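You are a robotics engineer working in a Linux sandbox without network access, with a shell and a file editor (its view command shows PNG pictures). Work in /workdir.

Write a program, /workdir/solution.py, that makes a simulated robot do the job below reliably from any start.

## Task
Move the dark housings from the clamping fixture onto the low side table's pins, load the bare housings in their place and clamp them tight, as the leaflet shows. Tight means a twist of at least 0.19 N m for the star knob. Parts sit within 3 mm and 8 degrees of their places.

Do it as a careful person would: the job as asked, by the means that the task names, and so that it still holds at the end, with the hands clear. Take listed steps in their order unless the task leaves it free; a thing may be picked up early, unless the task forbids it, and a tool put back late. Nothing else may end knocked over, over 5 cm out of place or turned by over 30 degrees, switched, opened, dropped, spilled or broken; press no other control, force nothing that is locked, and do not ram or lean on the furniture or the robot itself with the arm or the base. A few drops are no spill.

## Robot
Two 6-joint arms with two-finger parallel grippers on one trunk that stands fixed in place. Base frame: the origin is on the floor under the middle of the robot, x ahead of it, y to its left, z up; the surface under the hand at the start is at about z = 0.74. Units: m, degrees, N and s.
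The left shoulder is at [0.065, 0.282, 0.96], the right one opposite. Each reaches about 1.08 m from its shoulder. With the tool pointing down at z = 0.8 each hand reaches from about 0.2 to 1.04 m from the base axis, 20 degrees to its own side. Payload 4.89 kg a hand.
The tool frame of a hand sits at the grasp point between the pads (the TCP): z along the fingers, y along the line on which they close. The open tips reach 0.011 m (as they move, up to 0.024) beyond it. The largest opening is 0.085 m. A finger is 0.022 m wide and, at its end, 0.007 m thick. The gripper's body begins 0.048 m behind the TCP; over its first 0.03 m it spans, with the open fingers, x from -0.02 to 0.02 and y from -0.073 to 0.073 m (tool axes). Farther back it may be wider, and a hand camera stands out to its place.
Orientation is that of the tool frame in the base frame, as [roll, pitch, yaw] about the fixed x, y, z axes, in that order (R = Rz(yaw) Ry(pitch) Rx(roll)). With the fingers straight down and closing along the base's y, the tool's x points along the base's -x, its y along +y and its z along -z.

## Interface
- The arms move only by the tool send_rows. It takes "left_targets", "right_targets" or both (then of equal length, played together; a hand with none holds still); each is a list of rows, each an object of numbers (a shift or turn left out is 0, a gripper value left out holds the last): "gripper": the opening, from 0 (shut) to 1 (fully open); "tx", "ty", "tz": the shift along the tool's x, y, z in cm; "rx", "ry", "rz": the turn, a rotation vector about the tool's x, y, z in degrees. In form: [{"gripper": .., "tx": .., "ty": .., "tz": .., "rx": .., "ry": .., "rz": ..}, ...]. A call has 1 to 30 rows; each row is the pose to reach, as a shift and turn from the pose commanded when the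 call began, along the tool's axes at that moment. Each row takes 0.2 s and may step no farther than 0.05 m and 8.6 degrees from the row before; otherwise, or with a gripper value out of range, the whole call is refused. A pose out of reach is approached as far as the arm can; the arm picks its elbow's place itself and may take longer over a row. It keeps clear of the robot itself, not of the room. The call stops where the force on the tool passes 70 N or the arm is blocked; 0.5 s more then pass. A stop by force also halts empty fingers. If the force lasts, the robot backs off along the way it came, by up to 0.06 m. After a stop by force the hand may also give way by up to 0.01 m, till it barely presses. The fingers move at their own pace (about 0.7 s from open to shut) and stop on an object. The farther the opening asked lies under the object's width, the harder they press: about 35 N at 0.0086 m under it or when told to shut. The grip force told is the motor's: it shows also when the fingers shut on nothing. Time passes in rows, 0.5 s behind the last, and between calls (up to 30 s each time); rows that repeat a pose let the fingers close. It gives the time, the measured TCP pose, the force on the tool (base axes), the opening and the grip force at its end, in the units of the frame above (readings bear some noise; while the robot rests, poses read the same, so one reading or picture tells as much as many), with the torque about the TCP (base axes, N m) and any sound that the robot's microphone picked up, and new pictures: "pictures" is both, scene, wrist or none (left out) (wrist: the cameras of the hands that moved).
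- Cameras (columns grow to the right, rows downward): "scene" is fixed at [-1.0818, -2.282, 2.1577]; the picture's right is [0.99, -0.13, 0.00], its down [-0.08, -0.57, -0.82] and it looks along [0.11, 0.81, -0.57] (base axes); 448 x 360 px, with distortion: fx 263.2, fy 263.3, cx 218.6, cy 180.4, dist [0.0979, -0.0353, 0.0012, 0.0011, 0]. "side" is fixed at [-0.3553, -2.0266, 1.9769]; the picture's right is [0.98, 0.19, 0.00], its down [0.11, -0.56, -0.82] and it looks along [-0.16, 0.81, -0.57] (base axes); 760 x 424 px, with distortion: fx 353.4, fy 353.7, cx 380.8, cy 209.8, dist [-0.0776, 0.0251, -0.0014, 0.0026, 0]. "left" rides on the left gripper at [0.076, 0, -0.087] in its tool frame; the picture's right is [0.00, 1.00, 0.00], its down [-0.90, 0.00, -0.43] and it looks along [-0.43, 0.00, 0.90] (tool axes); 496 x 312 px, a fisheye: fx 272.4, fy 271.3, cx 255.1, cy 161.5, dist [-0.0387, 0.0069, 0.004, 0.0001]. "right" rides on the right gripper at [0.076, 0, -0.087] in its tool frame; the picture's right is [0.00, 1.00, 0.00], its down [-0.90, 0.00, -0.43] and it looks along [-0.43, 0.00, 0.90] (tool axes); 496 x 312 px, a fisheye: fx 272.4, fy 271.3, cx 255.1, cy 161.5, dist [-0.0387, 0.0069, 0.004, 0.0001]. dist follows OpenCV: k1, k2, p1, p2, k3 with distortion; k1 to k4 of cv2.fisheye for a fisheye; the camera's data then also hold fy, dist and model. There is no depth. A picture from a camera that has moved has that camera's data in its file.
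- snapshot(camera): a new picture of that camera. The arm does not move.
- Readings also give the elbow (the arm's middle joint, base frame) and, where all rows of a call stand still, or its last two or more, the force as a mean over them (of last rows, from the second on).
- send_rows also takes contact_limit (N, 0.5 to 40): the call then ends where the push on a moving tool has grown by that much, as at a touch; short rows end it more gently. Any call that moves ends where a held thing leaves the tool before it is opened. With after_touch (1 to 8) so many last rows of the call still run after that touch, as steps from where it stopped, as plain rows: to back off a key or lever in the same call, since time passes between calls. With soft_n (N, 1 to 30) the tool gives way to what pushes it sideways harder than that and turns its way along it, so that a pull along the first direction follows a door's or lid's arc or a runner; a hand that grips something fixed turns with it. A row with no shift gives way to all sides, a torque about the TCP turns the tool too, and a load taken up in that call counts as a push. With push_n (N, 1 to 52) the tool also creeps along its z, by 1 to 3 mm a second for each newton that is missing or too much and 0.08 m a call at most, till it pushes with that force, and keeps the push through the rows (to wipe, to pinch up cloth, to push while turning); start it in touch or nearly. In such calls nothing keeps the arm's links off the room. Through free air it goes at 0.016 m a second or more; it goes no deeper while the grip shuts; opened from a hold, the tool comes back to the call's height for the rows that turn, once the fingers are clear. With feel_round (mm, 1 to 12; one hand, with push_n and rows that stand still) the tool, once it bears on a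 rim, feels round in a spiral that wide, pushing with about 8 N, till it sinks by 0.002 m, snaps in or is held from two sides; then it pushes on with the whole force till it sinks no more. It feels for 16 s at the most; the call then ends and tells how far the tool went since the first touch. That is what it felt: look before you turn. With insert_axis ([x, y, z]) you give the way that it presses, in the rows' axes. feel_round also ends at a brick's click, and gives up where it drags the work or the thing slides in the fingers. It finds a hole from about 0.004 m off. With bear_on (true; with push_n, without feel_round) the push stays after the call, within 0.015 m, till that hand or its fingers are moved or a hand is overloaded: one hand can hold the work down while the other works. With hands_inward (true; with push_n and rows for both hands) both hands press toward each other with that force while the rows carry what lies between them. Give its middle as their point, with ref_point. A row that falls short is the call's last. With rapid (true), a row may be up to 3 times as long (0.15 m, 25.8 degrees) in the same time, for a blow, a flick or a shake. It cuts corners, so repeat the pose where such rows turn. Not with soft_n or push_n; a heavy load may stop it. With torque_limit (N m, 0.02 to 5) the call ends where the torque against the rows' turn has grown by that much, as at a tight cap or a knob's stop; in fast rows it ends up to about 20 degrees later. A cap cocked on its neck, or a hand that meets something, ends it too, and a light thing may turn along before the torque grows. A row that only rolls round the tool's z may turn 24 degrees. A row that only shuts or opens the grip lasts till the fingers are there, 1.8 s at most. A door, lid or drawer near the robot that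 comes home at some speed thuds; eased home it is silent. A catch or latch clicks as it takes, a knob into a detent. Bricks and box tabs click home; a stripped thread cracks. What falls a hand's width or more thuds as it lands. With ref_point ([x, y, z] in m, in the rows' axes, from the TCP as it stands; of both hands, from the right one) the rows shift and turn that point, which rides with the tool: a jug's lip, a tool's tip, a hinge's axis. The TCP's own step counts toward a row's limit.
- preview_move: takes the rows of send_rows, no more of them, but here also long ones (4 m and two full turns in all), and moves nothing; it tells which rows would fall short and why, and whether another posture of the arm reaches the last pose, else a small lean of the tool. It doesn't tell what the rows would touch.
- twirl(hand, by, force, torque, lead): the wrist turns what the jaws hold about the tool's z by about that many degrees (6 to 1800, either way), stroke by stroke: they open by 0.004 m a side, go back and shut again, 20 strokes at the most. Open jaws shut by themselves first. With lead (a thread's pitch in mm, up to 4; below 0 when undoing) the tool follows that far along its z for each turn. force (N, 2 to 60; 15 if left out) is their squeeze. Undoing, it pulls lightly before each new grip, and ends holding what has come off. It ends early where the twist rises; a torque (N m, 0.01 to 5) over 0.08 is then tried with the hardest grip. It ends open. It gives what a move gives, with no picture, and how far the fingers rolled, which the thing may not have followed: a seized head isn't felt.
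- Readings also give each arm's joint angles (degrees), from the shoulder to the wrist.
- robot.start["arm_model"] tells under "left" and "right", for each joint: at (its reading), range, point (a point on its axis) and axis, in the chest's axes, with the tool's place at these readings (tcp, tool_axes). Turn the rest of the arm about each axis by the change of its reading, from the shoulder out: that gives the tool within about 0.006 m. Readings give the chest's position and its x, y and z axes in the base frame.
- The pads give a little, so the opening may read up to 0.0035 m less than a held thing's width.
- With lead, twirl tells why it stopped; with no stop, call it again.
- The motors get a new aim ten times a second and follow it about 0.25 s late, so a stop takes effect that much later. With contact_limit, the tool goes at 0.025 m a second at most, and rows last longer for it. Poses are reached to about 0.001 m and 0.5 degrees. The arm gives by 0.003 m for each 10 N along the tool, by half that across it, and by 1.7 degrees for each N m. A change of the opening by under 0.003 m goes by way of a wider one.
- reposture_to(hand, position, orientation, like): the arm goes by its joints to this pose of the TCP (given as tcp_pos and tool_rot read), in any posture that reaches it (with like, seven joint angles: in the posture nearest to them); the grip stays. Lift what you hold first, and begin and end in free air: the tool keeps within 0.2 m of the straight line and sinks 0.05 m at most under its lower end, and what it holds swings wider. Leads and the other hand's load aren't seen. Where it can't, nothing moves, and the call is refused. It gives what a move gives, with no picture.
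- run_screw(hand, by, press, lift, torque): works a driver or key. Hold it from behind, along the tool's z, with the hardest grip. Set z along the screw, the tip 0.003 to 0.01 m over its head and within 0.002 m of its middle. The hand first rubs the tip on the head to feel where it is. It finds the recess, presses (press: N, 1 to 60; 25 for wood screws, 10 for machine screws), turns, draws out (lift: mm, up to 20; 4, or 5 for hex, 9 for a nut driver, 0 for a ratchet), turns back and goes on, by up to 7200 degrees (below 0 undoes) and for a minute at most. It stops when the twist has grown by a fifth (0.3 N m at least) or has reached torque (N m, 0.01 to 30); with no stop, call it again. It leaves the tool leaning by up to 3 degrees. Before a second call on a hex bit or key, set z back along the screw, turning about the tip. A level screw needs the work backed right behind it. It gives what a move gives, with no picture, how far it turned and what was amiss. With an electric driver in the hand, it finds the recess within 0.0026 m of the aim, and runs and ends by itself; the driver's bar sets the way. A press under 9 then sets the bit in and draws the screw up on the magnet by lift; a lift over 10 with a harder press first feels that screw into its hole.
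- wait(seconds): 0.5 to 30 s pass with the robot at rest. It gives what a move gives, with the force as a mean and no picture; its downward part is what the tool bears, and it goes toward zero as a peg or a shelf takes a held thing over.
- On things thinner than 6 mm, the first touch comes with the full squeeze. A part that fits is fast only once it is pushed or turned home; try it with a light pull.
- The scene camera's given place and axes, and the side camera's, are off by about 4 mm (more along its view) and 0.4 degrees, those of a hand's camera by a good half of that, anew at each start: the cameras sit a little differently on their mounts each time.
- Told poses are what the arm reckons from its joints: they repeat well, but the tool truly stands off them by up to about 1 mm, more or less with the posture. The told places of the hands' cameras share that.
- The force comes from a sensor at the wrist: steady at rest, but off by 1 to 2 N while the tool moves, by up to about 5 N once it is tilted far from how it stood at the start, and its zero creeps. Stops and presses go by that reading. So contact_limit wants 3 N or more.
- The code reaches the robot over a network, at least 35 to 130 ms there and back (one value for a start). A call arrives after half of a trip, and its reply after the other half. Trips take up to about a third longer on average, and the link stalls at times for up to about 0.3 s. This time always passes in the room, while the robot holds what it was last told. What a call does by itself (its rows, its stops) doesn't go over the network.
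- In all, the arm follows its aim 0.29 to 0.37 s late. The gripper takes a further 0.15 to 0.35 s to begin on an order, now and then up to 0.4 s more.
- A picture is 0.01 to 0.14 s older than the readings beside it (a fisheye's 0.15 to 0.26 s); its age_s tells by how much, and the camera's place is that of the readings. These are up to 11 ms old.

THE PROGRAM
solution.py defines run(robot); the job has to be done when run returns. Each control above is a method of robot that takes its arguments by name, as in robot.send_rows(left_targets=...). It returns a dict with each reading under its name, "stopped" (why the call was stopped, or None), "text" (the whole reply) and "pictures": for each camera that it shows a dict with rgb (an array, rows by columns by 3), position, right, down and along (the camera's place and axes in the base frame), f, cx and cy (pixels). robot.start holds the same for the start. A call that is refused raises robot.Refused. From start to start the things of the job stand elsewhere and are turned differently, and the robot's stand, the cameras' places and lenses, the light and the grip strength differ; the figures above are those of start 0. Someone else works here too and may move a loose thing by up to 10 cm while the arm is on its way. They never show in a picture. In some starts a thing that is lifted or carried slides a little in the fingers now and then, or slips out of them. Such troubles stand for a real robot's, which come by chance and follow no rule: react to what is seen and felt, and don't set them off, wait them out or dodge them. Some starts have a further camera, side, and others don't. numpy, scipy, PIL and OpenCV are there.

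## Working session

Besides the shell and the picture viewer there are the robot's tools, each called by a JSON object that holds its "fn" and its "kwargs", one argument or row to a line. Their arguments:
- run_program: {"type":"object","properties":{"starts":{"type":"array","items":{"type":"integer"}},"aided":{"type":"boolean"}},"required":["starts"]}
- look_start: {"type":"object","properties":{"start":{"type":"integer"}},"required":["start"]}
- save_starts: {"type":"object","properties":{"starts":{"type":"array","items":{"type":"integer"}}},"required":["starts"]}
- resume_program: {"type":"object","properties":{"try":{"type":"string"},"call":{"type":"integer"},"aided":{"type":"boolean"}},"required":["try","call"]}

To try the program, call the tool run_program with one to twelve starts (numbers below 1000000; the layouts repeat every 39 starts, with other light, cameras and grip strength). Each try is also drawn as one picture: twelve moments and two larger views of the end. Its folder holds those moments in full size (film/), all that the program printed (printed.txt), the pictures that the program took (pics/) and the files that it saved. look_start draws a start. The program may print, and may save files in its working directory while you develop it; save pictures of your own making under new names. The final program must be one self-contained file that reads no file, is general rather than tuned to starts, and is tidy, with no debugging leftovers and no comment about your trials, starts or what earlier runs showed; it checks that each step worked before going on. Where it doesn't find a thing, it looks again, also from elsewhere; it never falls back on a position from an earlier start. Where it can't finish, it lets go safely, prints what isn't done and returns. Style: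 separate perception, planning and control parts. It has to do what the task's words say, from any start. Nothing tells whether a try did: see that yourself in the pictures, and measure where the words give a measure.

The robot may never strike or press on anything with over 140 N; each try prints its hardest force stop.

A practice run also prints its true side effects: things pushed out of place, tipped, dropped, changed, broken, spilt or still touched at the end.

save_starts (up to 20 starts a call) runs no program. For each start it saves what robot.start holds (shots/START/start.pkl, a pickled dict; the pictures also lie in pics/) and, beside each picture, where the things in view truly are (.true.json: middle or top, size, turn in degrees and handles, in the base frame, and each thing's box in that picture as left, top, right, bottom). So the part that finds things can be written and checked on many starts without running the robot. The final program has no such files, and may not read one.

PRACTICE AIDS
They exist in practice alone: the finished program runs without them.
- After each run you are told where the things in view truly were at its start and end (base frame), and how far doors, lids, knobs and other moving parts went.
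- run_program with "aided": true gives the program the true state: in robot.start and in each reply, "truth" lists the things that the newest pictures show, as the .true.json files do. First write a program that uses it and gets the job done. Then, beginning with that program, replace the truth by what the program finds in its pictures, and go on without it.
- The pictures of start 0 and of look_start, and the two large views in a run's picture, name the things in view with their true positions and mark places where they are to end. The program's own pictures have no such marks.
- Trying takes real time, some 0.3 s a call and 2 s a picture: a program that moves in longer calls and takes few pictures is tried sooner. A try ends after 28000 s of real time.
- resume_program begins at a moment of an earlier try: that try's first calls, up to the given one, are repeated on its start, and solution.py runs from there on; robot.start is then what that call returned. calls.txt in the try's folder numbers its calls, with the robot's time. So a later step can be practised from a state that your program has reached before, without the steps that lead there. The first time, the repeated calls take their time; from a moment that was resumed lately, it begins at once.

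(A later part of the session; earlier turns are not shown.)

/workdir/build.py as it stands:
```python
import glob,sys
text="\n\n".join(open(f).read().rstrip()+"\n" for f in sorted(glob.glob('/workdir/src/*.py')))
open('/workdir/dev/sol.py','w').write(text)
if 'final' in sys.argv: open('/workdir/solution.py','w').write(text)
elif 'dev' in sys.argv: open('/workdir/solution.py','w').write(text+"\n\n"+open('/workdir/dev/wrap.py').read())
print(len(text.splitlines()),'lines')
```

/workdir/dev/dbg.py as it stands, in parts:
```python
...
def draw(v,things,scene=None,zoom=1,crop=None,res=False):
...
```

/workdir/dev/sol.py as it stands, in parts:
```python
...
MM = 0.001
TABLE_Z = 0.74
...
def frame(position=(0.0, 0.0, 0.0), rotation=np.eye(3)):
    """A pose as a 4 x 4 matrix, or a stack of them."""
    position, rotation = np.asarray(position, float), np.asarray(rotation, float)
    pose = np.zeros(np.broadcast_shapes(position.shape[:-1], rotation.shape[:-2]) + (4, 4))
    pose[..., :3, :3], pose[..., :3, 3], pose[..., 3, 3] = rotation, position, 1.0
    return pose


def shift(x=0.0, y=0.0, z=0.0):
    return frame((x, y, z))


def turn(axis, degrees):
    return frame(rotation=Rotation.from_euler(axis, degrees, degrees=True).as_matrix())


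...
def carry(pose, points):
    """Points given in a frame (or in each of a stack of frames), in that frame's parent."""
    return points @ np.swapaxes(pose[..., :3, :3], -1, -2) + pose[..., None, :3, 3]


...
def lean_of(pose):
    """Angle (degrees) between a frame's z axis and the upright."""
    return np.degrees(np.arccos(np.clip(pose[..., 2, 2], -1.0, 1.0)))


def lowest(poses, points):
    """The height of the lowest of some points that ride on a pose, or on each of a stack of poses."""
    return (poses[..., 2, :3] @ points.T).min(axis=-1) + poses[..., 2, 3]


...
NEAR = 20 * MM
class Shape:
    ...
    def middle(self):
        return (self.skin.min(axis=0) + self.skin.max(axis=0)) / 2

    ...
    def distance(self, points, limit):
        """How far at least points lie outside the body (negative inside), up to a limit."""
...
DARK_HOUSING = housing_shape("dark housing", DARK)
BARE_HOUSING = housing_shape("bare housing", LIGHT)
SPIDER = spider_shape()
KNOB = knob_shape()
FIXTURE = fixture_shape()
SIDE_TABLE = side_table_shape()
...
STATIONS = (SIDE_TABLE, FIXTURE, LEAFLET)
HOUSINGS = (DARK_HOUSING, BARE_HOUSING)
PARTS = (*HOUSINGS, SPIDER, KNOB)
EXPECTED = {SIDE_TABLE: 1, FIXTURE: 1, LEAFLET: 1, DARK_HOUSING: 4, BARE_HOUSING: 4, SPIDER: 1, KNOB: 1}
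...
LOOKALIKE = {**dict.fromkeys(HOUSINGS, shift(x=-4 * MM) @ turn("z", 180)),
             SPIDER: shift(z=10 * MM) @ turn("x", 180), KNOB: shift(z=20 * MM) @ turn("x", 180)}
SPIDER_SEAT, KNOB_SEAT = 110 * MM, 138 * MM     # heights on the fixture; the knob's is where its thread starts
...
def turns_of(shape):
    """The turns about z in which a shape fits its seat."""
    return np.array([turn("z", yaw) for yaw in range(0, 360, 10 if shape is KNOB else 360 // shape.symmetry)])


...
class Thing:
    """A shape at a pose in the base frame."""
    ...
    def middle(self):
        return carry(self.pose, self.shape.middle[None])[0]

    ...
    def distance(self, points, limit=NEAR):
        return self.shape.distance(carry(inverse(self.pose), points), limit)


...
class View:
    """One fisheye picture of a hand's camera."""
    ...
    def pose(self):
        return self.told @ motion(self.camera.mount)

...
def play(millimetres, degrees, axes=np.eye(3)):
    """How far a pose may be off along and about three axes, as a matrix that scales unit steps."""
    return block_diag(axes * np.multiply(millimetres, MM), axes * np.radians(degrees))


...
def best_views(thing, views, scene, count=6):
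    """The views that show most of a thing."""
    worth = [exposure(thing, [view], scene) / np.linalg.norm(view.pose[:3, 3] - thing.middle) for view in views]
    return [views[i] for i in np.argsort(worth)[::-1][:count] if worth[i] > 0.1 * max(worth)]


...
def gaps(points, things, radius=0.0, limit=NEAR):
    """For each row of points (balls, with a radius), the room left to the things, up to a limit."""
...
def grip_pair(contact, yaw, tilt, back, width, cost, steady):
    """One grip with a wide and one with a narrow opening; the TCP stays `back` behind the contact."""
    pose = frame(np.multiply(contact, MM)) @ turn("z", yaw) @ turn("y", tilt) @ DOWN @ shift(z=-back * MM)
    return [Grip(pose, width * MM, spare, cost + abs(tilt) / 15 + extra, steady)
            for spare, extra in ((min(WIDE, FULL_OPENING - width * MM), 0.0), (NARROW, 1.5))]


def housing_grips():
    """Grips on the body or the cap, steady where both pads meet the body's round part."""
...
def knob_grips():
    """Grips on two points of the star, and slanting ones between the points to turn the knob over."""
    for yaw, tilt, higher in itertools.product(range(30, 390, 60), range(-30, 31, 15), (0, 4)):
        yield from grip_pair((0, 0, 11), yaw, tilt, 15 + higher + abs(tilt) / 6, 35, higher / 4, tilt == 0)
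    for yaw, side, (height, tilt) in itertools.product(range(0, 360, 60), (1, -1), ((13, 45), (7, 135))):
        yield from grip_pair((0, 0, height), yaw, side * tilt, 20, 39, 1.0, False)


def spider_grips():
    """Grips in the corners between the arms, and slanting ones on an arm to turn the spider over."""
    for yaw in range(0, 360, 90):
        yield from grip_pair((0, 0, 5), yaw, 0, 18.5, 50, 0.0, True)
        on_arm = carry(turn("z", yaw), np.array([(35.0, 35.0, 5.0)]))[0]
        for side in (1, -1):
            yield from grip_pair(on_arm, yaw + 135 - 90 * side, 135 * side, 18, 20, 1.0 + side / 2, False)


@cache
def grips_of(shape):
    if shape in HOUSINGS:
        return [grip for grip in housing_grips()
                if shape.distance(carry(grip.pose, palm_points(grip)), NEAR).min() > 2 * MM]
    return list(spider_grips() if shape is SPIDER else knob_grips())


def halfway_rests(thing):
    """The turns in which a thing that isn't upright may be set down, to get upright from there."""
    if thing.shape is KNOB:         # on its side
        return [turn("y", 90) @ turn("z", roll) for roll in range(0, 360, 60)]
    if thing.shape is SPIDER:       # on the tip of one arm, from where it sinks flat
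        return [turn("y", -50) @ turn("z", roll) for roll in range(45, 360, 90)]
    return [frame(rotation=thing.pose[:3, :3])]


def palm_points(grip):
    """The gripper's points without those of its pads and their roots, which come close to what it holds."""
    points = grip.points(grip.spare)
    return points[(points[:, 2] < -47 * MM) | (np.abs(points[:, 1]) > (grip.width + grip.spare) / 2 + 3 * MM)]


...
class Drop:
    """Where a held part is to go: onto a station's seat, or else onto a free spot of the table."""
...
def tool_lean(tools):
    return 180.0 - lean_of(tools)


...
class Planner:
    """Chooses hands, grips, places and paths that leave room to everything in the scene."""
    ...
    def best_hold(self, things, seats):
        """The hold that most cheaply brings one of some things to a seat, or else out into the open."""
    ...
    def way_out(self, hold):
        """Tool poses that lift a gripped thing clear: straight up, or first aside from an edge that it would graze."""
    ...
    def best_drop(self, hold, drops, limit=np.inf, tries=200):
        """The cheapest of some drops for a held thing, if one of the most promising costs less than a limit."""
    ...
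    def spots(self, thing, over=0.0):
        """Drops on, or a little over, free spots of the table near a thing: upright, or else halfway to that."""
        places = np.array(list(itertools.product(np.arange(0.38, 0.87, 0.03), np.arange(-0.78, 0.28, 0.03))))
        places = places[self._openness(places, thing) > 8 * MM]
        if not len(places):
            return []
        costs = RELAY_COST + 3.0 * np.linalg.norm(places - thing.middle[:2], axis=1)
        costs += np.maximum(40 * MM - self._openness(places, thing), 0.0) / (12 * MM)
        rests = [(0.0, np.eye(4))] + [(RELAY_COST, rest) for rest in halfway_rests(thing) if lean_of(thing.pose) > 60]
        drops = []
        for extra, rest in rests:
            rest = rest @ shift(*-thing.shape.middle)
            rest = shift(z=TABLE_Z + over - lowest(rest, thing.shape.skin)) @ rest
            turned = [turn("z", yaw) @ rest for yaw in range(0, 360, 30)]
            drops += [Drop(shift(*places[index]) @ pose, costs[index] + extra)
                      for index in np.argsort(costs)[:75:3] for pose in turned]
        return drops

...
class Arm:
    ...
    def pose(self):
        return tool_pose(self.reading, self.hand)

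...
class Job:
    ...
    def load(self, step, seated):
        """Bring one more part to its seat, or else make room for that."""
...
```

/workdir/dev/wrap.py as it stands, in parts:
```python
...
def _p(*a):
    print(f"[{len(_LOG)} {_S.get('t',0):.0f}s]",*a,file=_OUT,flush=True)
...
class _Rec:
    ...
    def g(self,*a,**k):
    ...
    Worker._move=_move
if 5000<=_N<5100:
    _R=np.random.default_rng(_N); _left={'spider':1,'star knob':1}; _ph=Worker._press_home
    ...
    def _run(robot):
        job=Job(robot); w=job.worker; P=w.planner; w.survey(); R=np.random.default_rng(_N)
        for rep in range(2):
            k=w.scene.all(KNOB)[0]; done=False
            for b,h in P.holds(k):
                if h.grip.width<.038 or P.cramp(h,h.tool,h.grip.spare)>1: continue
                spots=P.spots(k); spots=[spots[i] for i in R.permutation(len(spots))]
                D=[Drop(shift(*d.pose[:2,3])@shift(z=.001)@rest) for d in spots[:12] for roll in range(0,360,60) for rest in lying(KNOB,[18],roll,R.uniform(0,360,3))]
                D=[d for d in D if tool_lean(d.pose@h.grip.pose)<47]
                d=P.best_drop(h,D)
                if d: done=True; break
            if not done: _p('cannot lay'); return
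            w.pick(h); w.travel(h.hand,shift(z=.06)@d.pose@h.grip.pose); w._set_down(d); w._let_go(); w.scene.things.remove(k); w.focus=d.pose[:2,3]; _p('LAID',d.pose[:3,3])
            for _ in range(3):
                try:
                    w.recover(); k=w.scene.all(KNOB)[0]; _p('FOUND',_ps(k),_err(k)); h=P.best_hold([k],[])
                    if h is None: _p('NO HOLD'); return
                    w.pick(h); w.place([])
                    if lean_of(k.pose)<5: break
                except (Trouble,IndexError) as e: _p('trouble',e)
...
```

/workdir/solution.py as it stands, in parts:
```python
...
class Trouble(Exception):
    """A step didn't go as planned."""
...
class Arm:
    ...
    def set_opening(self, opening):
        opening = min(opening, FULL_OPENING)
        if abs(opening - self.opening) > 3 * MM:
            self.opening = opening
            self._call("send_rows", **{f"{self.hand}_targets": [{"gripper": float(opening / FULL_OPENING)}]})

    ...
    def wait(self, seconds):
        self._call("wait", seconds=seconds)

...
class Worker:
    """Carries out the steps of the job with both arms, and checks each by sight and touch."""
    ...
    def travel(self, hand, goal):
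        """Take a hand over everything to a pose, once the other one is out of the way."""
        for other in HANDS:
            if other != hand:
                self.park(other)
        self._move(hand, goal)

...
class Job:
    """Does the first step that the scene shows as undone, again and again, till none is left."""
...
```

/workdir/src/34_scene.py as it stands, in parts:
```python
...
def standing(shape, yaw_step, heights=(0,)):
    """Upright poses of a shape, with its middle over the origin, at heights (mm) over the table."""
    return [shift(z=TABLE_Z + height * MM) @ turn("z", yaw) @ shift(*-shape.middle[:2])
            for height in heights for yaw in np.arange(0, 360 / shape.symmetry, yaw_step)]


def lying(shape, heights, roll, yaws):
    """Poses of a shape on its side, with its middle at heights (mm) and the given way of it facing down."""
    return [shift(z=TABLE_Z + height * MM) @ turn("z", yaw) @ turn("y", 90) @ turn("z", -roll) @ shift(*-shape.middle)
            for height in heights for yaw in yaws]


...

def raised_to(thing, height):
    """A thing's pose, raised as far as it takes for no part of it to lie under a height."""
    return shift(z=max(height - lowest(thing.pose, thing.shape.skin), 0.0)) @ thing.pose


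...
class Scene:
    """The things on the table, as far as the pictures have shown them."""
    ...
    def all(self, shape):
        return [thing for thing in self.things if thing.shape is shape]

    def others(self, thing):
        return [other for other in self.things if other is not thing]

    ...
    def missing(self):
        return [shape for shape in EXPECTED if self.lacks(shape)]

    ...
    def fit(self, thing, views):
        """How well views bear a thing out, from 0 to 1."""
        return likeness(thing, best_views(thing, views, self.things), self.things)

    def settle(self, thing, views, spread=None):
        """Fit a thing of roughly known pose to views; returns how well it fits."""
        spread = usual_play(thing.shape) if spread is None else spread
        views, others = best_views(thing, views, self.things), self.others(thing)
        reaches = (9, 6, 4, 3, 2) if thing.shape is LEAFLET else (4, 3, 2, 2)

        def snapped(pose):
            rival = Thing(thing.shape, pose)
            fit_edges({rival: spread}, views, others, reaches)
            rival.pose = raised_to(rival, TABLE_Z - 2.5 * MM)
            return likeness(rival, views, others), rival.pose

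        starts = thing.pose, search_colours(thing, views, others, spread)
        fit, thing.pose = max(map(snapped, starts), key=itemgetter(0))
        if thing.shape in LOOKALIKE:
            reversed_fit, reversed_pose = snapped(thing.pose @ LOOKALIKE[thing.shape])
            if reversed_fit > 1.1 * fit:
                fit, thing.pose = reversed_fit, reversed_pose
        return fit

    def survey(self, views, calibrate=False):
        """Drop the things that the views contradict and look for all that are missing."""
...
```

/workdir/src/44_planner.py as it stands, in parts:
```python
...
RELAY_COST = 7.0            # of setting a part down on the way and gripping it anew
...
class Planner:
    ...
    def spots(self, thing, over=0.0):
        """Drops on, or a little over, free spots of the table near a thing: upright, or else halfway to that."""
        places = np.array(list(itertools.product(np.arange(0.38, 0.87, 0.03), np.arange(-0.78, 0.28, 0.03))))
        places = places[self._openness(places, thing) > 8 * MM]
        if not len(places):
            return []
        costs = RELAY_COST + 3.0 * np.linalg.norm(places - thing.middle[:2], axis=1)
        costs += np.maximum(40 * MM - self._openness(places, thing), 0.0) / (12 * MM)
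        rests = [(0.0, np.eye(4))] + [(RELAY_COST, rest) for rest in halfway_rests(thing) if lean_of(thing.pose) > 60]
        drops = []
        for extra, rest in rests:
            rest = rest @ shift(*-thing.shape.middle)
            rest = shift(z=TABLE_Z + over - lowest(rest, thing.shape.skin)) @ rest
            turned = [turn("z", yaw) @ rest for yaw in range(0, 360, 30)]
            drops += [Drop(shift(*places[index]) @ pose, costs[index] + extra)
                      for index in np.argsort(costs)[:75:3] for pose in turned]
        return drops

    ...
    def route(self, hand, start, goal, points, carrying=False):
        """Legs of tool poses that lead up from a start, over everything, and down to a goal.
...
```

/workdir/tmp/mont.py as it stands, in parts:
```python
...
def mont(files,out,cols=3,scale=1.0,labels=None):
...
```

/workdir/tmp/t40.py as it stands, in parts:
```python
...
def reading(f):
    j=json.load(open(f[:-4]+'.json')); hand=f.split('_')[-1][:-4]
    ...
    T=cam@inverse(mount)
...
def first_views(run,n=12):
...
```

```bash
cd /workdir; cp -r src src_bak10; python3 - <<'EOF'
p='src/34_scene.py'; s=open(p).read()
i=s.index('def lying('); j=s.index('def raised_to(')
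s=s[:i]+'''def tipped(shape, lean, heights, ways, rolls):
    """Poses of a shape that leans toward some ways, rolled about its axis, with its middle at heights (mm)."""
    poses = [shift(z=TABLE_Z + height * MM) @ turn("z", way) @ turn("y", lean) @ turn("z", roll) @ shift(*-shape.middle)
             for height, way, roll in itertools.product(heights, ways, rolls)]
    return [pose for pose in poses if lowest(pose, shape.skin) > TABLE_Z - 8 * MM]


def resting_ways(shape, usual):
    """Sets of poses in which a shape may rest: the usual ones, or else the others."""
    halves = np.arange(0, 360, 15).reshape(2, -1)
    if shape in STATIONS:
        return [standing(shape, 5)] if usual else []
    if usual:
        return [standing(shape, 15, (0, 13, 26, 66)) if shape in HOUSINGS else standing(shape, 10)]
    if shape in HOUSINGS:
        return [tipped(shape, 16, [50], range(0, 360, 60), range(0, 360, 20))] + [
            tipped(shape, 90, (27, 47, 95), ways, [roll]) for roll in (61, -61, 121, -121) for ways in halves]
    raised = [standing(shape, 10, heights) for heights in ((14, 26), (63, 75), (110, 120, 132), (145, 153))]
    if shape is KNOB:
        return raised + [tipped(shape, 90, (18, 36, 82), ways, [0]) for ways in halves]
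    return raised + [tipped(shape, lean, range(20, 150, 12), ways[::2], (0, 30, 60))
                     for lean in (20, 42, 64, 84) for ways in halves]


def usual_play(thing):
    """How far the pose of a thing that was just found may be off."""
    if thing.shape in STATIONS:
        return play((8, 8, 0.05), (0.02, 0.02, 3))
    if thing.shape in HOUSINGS:
        return play((4, 4, 4), (9, 9, 10))
    tipped_spider = thing.shape is SPIDER and 10 < lean_of(thing.pose) < 170
    return play((5, 5, 6), (12, 12, 12)) if tipped_spider else play((4, 4, 2), (2, 2, 8))


'''+s[j:]
s=s.replace('usual_play(thing.shape)','usual_play(thing)')
open(p,'w').write(s)
p='dev/wrap.py'; s=open(p).read()
s=s.replace("lying(KNOB,[18],roll,R.uniform(0,360,3))","tipped(KNOB,90,[18],R.uniform(0,360,3),[-roll])"); open(p,'w').write(s)
EOF
python3 build.py; grep -n usual_play src/*.py; cat > tmp/t50.py <<'EOF'
import sys; sys.path+=['/workdir/tmp']
from t40 import *
from dbg import draw,mont
import pickle
for s in (DARK_HOUSING,KNOB,SPIDER): print(s.name,[len(r) for r in resting_ways(s,False)])
run='030_start70043'; V=first_views(run); S=Scene(); S.survey(V,calibrate=True); C={v.f.split('_')[-1][:-4]:v.camera for v in V}
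def views(lo,hi):
    out=[]
    for f in sorted(glob.glob(f'/workdir/runs/{run}/pics/*.png')):
        if lo<=int(os.path.basename(f)[:3])<=hi:
            r,h=reading(f); v=View(C[h],r,h); v.f=f; v.rgb=r['pictures'][h]['rgb']; out.append(v)
    return out
fx,st=S.all(FIXTURE)[0],S.all(SIDE_TABLE)[0]
S.things=[t for t in S.things if t.shape in STATIONS or t.shape is KNOB]+[Thing(BARE_HOUSING,fx.pose@s,True) for s in FIXTURE.seats]+[Thing(DARK_HOUSING,st.pose@s,True) for s in SIDE_TABLE.seats]
keep=list(S.things); ims=[]
for lo,hi in ((323,328),(331,352),(364,373),(377,384)):
    S.things=list(keep); W=views(lo,hi); t0=time.time(); S.survey(W); print(lo,hi,len(W),f'{time.time()-t0:.0f}s',[m.name for m in S.missing()])
    for t in S.all(SPIDER):
        print('  ',t.middle.round(4),lean_of(t.pose).round(1),t.pose[:3,2].round(2),f'fit {S.fit(t,W):.2f}',lowest(t.pose,SPIDER.skin).round(4))
        ims+=[draw(v,[t],S.things,2,(t.middle,130)) for v in best_views(t,W,S.things)[:3]]
        if lo==331: pickle.dump(([(u.shape.name,u.pose,u.seated) for u in S.things],S.table),open('/workdir/tmp/s70043.pkl','wb'))
mont(ims,'/workdir/tmp/m.png',6)
EOF
python3 tmp/t50.py
```

```text
1955 lines
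src/34_scene.py:86:def usual_play(thing):
src/34_scene.py:153:        spread = usual_play(thing) if spread is None else spread
src/34_scene.py:187:                    plays = {thing: usual_play(thing) for thing in free}
dark housing [108, 36, 36, 36, 36, 36, 36, 36, 36]
star knob [12, 12, 18, 12, 36, 36]
spider [18, 18, 27, 18, 180, 180, 150, 150, 132, 132, 120, 120]
323 328 3 3s []
   [ 0.532  -0.0426  0.8056] 100.9 [-0.88 -0.43 -0.19] fit 0.65 0.7407
331 352 10 6s []
   [ 0.5318 -0.0418  0.8054] 100.9 [-0.88 -0.43 -0.19] fit 0.58 0.7408
364 373 4 6s ['spider']
377 384 3 3s []
   [ 0.5317 -0.0404  0.8055] 100.9 [-0.88 -0.43 -0.19] fit 0.60 0.7406
```

View /workdir/tmp/m.png

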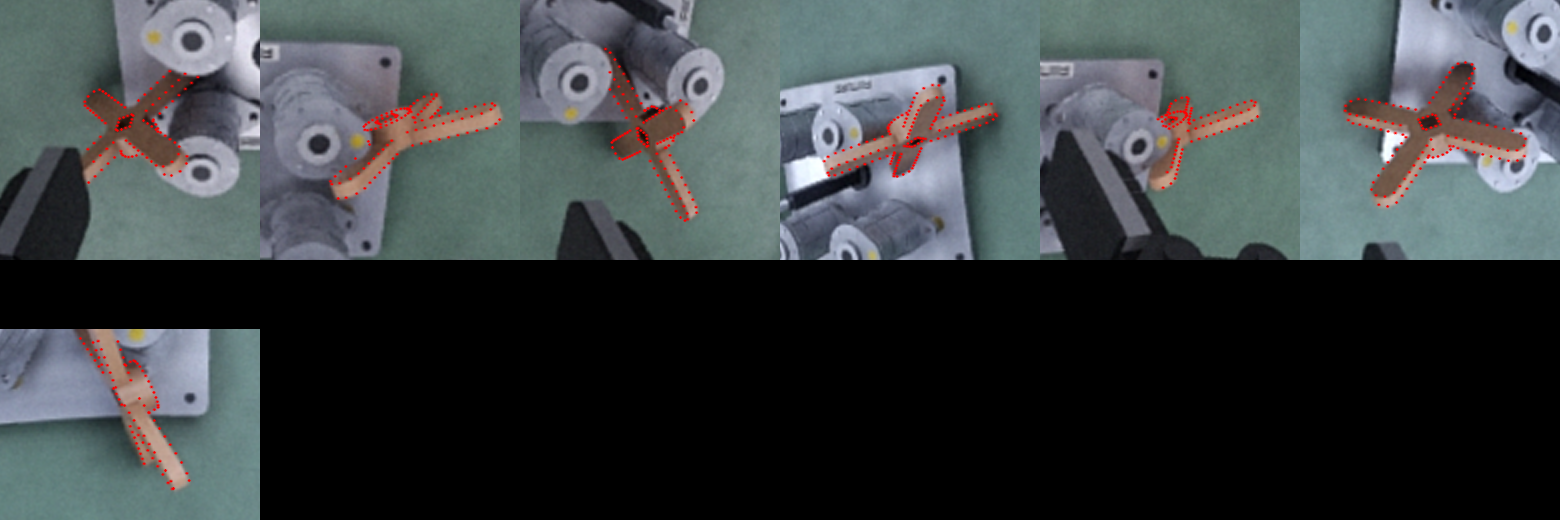

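```bash
cd /workdir; python3 - <<'EOF'
p='src/42_grips.py'; s=open(p).read()
i=s.index('def spider_grips('); j=s.index('def palm_points(')
s=s[:i]+'''def spider_grips():
    """Grips in the corners between the arms, and slanting ones on an arm to set a tipped spider right."""
    for yaw in range(0, 360, 90):
        yield from grip_pair((0, 0, 5), yaw, 0, 18.5, 50, 0.0, True)
        on_arm = carry(turn("z", yaw), np.array([(35.0, 35.0, 5.0)]))[0]
        for side, tilt in itertools.product((1, -1), (-30, 0, 25, 45, 70, 90, 110, 135)):
            back = 13 if 50 < tilt < 130 else 18
            yield from grip_pair(on_arm, yaw + 135 - 90 * side, tilt * side, back, 20, 1.0 + side / 2, False)


@cache
def grips_of(shape):
    if shape in HOUSINGS:
        return [grip for grip in housing_grips()
                if shape.distance(carry(grip.pose, palm_points(grip)), NEAR).min() > 2 * MM]
    return list(spider_grips() if shape is SPIDER else knob_grips())


def halfway_rests(thing):
    """The turns in which a thing that isn't upright may be set down, to get upright from there."""
    if thing.shape is SPIDER:       # on the tip of one arm, from where it sinks flat
        return [turn("y", -lean) @ turn("z", roll) for lean in (8, 30, 50) for roll in range(45, 360, 90)]
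    if lean_of(thing.pose) < 60:
        return []
    if thing.shape is KNOB:         # on its side
        return [turn("y", 90) @ turn("z", roll) for roll in range(0, 360, 60)]
    return [frame(rotation=thing.pose[:3, :3])]


'''+s[j:]
open(p,'w').write(s)
p='src/44_planner.py'; s=open(p).read()
a="for rest in halfway_rests(thing) if lean_of(thing.pose) > 60]"
assert a in s
s=s.replace(a,"for rest in halfway_rests(thing) if lean_of(thing.pose) > 5]"); open(p,'w').write(s)
EOF
python3 build.py; cat > tmp/t51.py <<'EOF'
import sys,pickle,time; sys.path+=['/workdir/dev','/workdir/tmp']
from sol import *
BY={s.name:s for s in EXPECTED}
T,tab=pickle.load(open('/workdir/tmp/s70043.pkl','rb')); S=Scene(); S.table=tab; S.things=[Thing(BY[a],p,s) for a,p,s in T]
start=pickle.load(open('/workdir/shots/38/start.pkl','rb')); P=Planner(S,start); sp=S.all(SPIDER)[0]; fx=S.all(FIXTURE)[0]
print('self clearance',sorted({(round(180-lean_of(g.pose)),round(float(SPIDER.distance(carry(g.pose,palm_points(g)),NEAR).min()*1e3),1)) for g in grips_of(SPIDER) if g.spare>.02}))
seats=[Drop(p,station=fx) for p in fx.pose@shift(z=SPIDER_SEAT)@turns_of(SPIDER)]
def plan(tag):
    t0=time.time(); h=P.best_hold([sp],seats)
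    if not h: print(tag,sp.middle.round(3),f'lean {lean_of(sp.pose):.0f} NONE'); return
    w=P.way_out(h); S.things.remove(sp); d=P.best_drop(h,seats if h.grip.steady else []) or P.best_drop(h,P.spots(sp)); S.things.append(sp)
    print(tag,sp.middle.round(3),f'lean {lean_of(sp.pose):.0f}',h.hand,f'tilt {180-lean_of(h.grip.pose):.0f} steady {h.grip.steady} tool lean {tool_lean(h.tool):.0f} ->',d and (d.pose[:3,3].round(3),f'lean {lean_of(d.pose):.0f} tool {tool_lean(d.pose@h.grip.pose):.0f}'),f'{time.time()-t0:.0f}s',flush=True)
plan('real')
R=np.random.default_rng(int(sys.argv[1]) if len(sys.argv)>1 else 0); n=0
while n<14:
    pose=shift(*(fx.middle[:2]+R.uniform(-.15,.15,2)),1.0)@turn('z',R.uniform(0,360))@turn('y',R.choice([R.uniform(8,90),R.uniform(8,172)]))@turn('z',R.uniform(0,90))
    while lowest(pose,SPIDER.skin)>TABLE_Z+.001 and gaps(carry(pose,SPIDER.skin),S.others(sp))>.0012: pose=shift(z=-.001)@pose
    sk=carry(pose,SPIDER.skin)
    if sk[:,2].min()>TABLE_Z+.02 or min(t.distance(sk).min() for t in S.others(sp) if t.shape in PARTS)>.006: continue
    sp.pose=pose; n+=1; plan(n)
sp.pose=shift(.6,.2,TABLE_Z); plan('flat'); sp.pose=shift(.6,.2,TABLE_Z)@LOOKALIKE[SPIDER]@shift(z=-.01); plan('flipped')
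EOF
python3 tmp/t51.py
```

```text
1958 lines
self clearance [(0, 11.1), (0, 15.9), (25, 15.9), (30, 10.4), (45, 15.9), (70, 15.9), (90, 15.9), (110, 15.9), (135, 15.9)]
real [ 0.532 -0.042  0.805] lean 101 right tilt 110 steady False tool lean 52 -> (array([0.537, 0.116, 0.801]), 'lean 50 tool 60') 1s
1 [ 0.548 -0.014  0.811] lean 110 right tilt 90 steady False tool lean 48 -> (array([0.567, 0.116, 0.801]), 'lean 50 tool 40') 1s
2 [ 0.71  -0.17   0.807] lean 49 right tilt 0 steady True tool lean 49 -> (array([ 0.575, -0.151,  0.85 ]), 'lean 0 tool 0') 1s
3 [ 0.52  -0.256  0.824] lean 62 right tilt 45 steady False tool lean 27 -> (array([0.414, 0.097, 0.801]), 'lean 50 tool 5') 0s
4 [ 0.591 -0.017  0.781] lean 152 left tilt 135 steady False tool lean 33 -> (array([0.594, 0.127, 0.801]), 'lean 50 tool 85') 0s
5 [ 0.69  -0.129  0.831] lean 60 right tilt 25 steady False tool lean 36 -> (array([0.616, 0.123, 0.78 ]), 'lean 30 tool 5') 1s
6 [ 0.425 -0.211  0.774] lean 20 right tilt 0 steady True tool lean 20 -> (array([ 0.575, -0.151,  0.85 ]), 'lean 0 tool 0') 0s
7 [ 0.595 -0.041  0.822] lean 76 right tilt 45 steady False tool lean 47 -> (array([0.597, 0.116, 0.801]), 'lean 50 tool 5') 1s
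8 [ 0.688 -0.143  0.806] lean 45 right tilt 25 steady False tool lean 38 -> (array([0.622, 0.124, 0.78 ]), 'lean 30 tool 5') 1s
9 [ 0.669 -0.15   0.781] lean 147 NONE
10 [ 0.449 -0.024  0.789] lean 16 right tilt 0 steady True tool lean 16 -> (array([ 0.575, -0.151,  0.85 ]), 'lean 0 tool 0') 0s
11 [ 0.559 -0.258  0.829] lean 90 right tilt 45 steady False tool lean 49 -> (array([0.564, 0.113, 0.801]), 'lean 50 tool 5') 1s
12 [ 0.436 -0.234  0.801] lean 37 right tilt 0 steady False tool lean 37 -> (array([0.409, 0.091, 0.751]), 'lean 8 tool 8') 1s
13 [ 0.458 -0.042  0.804] lean 52 right tilt 30 steady False tool lean 27 -> (array([0.414, 0.092, 0.78 ]), 'lean 30 tool 0') 1s
14 [ 0.7   -0.08   0.825] lean 87 right tilt 110 steady False tool lean 37 -> (array([0.612, 0.12 , 0.801]), 'lean 50 tool 60') 0s
flat [0.6  0.2  0.75] lean 0 right tilt 0 steady True tool lean 0 -> (array([ 0.575, -0.151,  0.85 ]), 'lean 0 tool 0') 0s
flipped [0.6  0.2  0.75] lean 180 left tilt 135 steady False tool lean 45 -> (array([0.564, 0.187, 0.801]), 'lean 50 tool 85') 1s
```

```bash
cd /workdir; python3 - <<'EOF'
p='src/44_planner.py'; s=open(p).read()
a="""        rests = [(0.0, np.eye(4))] + [(RELAY_COST, rest) for rest in halfway_rests(thing) if lean_of(thing.pose) > 5]
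        drops = []
        for extra, rest in rests:
            rest = rest @ shift(*-thing.shape.middle)
"""
b="""        drops = []
        for rest in [np.eye(4)] + (halfway_rests(thing) if lean_of(thing.pose) > 5 else []):
            rest, extra = rest @ shift(*-thing.shape.middle), RELAY_COST * lean_of(rest) / 90
"""
assert a in s; open(p,'w').write(s.replace(a,b))
p='dev/wrap.py'; s=open(p).read()
s=s.replace("if 5000<=_N<5100:","""if 7000<=_N<9000:
    _R=np.random.default_rng(_N); _todo={SPIDER:4} if _N<8000 else {BARE_HOUSING:3}; _seat0=Worker._seat
    def _seat(w,drop):
        h=w.hold; a=w.arms[h.hand]; sh=h.thing.shape
        if _todo.get(sh) and (sh is SPIDER or sum(t.seated for t in w.scene.all(sh))>=(3-_todo[sh])+(_N%2)):
            for _ in range(30):
                way=_R.uniform(0,2*np.pi); c=drop.station.pose[:2,3]+_R.uniform(.04,.12)*np.array([np.cos(way),np.sin(way)])
                g=frame((*c,1),(turn('z',_R.uniform(-30,30))@turn('x',_R.normal(0,7))@turn('y',_R.normal(0,7))@a.pose)[:3,:3])
                g=shift(z=w.planner.floor+.03-lowest(g,h.points))@g
                if w.planner.route(h.hand,a.pose,g,h.points): break
            _todo[sh]-=1; w.travel(h.hand,g); a.set_opening(a.width+10*MM); a.set_opening(0.); a.wait(1)
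            _p('DROPPED',sh.name,'from',a.pose[:3,3].round(3)); raise Trouble('dropped')
        _seat0(w,drop)
    Worker._seat=_seat
    _adv=Job.advance
    def _advance(j):
        n=sum(_todo.values())
        if _S.get('n')!=n: _S['n']=n; j.idle=0
        _adv(j)
    Job.advance=_advance
if 5000<=_N<5100:""",1); open(p,'w').write(s)
EOF
python3 build.py; python3 tmp/t51.py | tail -17 | cut -c1-150; python3 build.py dev
```

```text
1957 lines
real [ 0.532 -0.042  0.805] lean 101 right tilt 110 steady False tool lean 52 -> (array([0.537, 0.116, 0.801]), 'lean 50 tool 60') 1s
1 [ 0.548 -0.014  0.811] lean 110 right tilt 90 steady False tool lean 48 -> (array([0.504, 0.117, 0.78 ]), 'lean 30 tool 60') 1s
2 [ 0.71  -0.17   0.807] lean 49 right tilt 0 steady True tool lean 49 -> (array([ 0.575, -0.151,  0.85 ]), 'lean 0 tool 0') 1s
3 [ 0.52  -0.256  0.824] lean 62 right tilt 25 steady False tool lean 41 -> (array([0.411, 0.091, 0.751]), 'lean 8 tool 17') 0s
4 [ 0.591 -0.017  0.781] lean 152 left tilt 135 steady False tool lean 33 -> (array([0.594, 0.127, 0.801]), 'lean 50 tool 85') 0s
5 [ 0.69  -0.129  0.831] lean 60 right tilt 25 steady False tool lean 36 -> (array([0.619, 0.12 , 0.751]), 'lean 8 tool 17') 0s
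6 [ 0.425 -0.211  0.774] lean 20 right tilt 0 steady True tool lean 20 -> (array([ 0.575, -0.151,  0.85 ]), 'lean 0 tool 0') 0s
7 [ 0.595 -0.041  0.822] lean 76 right tilt 45 steady False tool lean 47 -> (array([0.591, 0.119, 0.751]), 'lean 8 tool 37') 0s
8 [ 0.688 -0.143  0.806] lean 45 right tilt 25 steady False tool lean 38 -> (array([0.62 , 0.121, 0.751]), 'lean 8 tool 17') 0s
9 [ 0.669 -0.15   0.781] lean 147 NONE
10 [ 0.449 -0.024  0.789] lean 16 right tilt 0 steady True tool lean 16 -> (array([ 0.575, -0.151,  0.85 ]), 'lean 0 tool 0') 0s
11 [ 0.559 -0.258  0.829] lean 90 right tilt 45 steady False tool lean 49 -> (array([0.561, 0.119, 0.751]), 'lean 8 tool 37') 0s
12 [ 0.436 -0.234  0.801] lean 37 right tilt 0 steady False tool lean 37 -> (array([0.409, 0.091, 0.751]), 'lean 8 tool 8') 0s
13 [ 0.458 -0.042  0.804] lean 52 right tilt 30 steady False tool lean 27 -> (array([0.411, 0.091, 0.751]), 'lean 8 tool 31') 0s
14 [ 0.7   -0.08   0.825] lean 87 right tilt 110 steady False tool lean 37 -> (array([0.612, 0.12 , 0.801]), 'lean 50 tool 60') 0s
flat [0.6  0.2  0.75] lean 0 right tilt 0 steady True tool lean 0 -> (array([ 0.575, -0.151,  0.85 ]), 'lean 0 tool 0') 0s
flipped [0.6  0.2  0.75] lean 180 left tilt 135 steady False tool lean 45 -> (array([0.564, 0.187, 0.801]), 'lean 50 tool 85') 1s
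1957 lines
```

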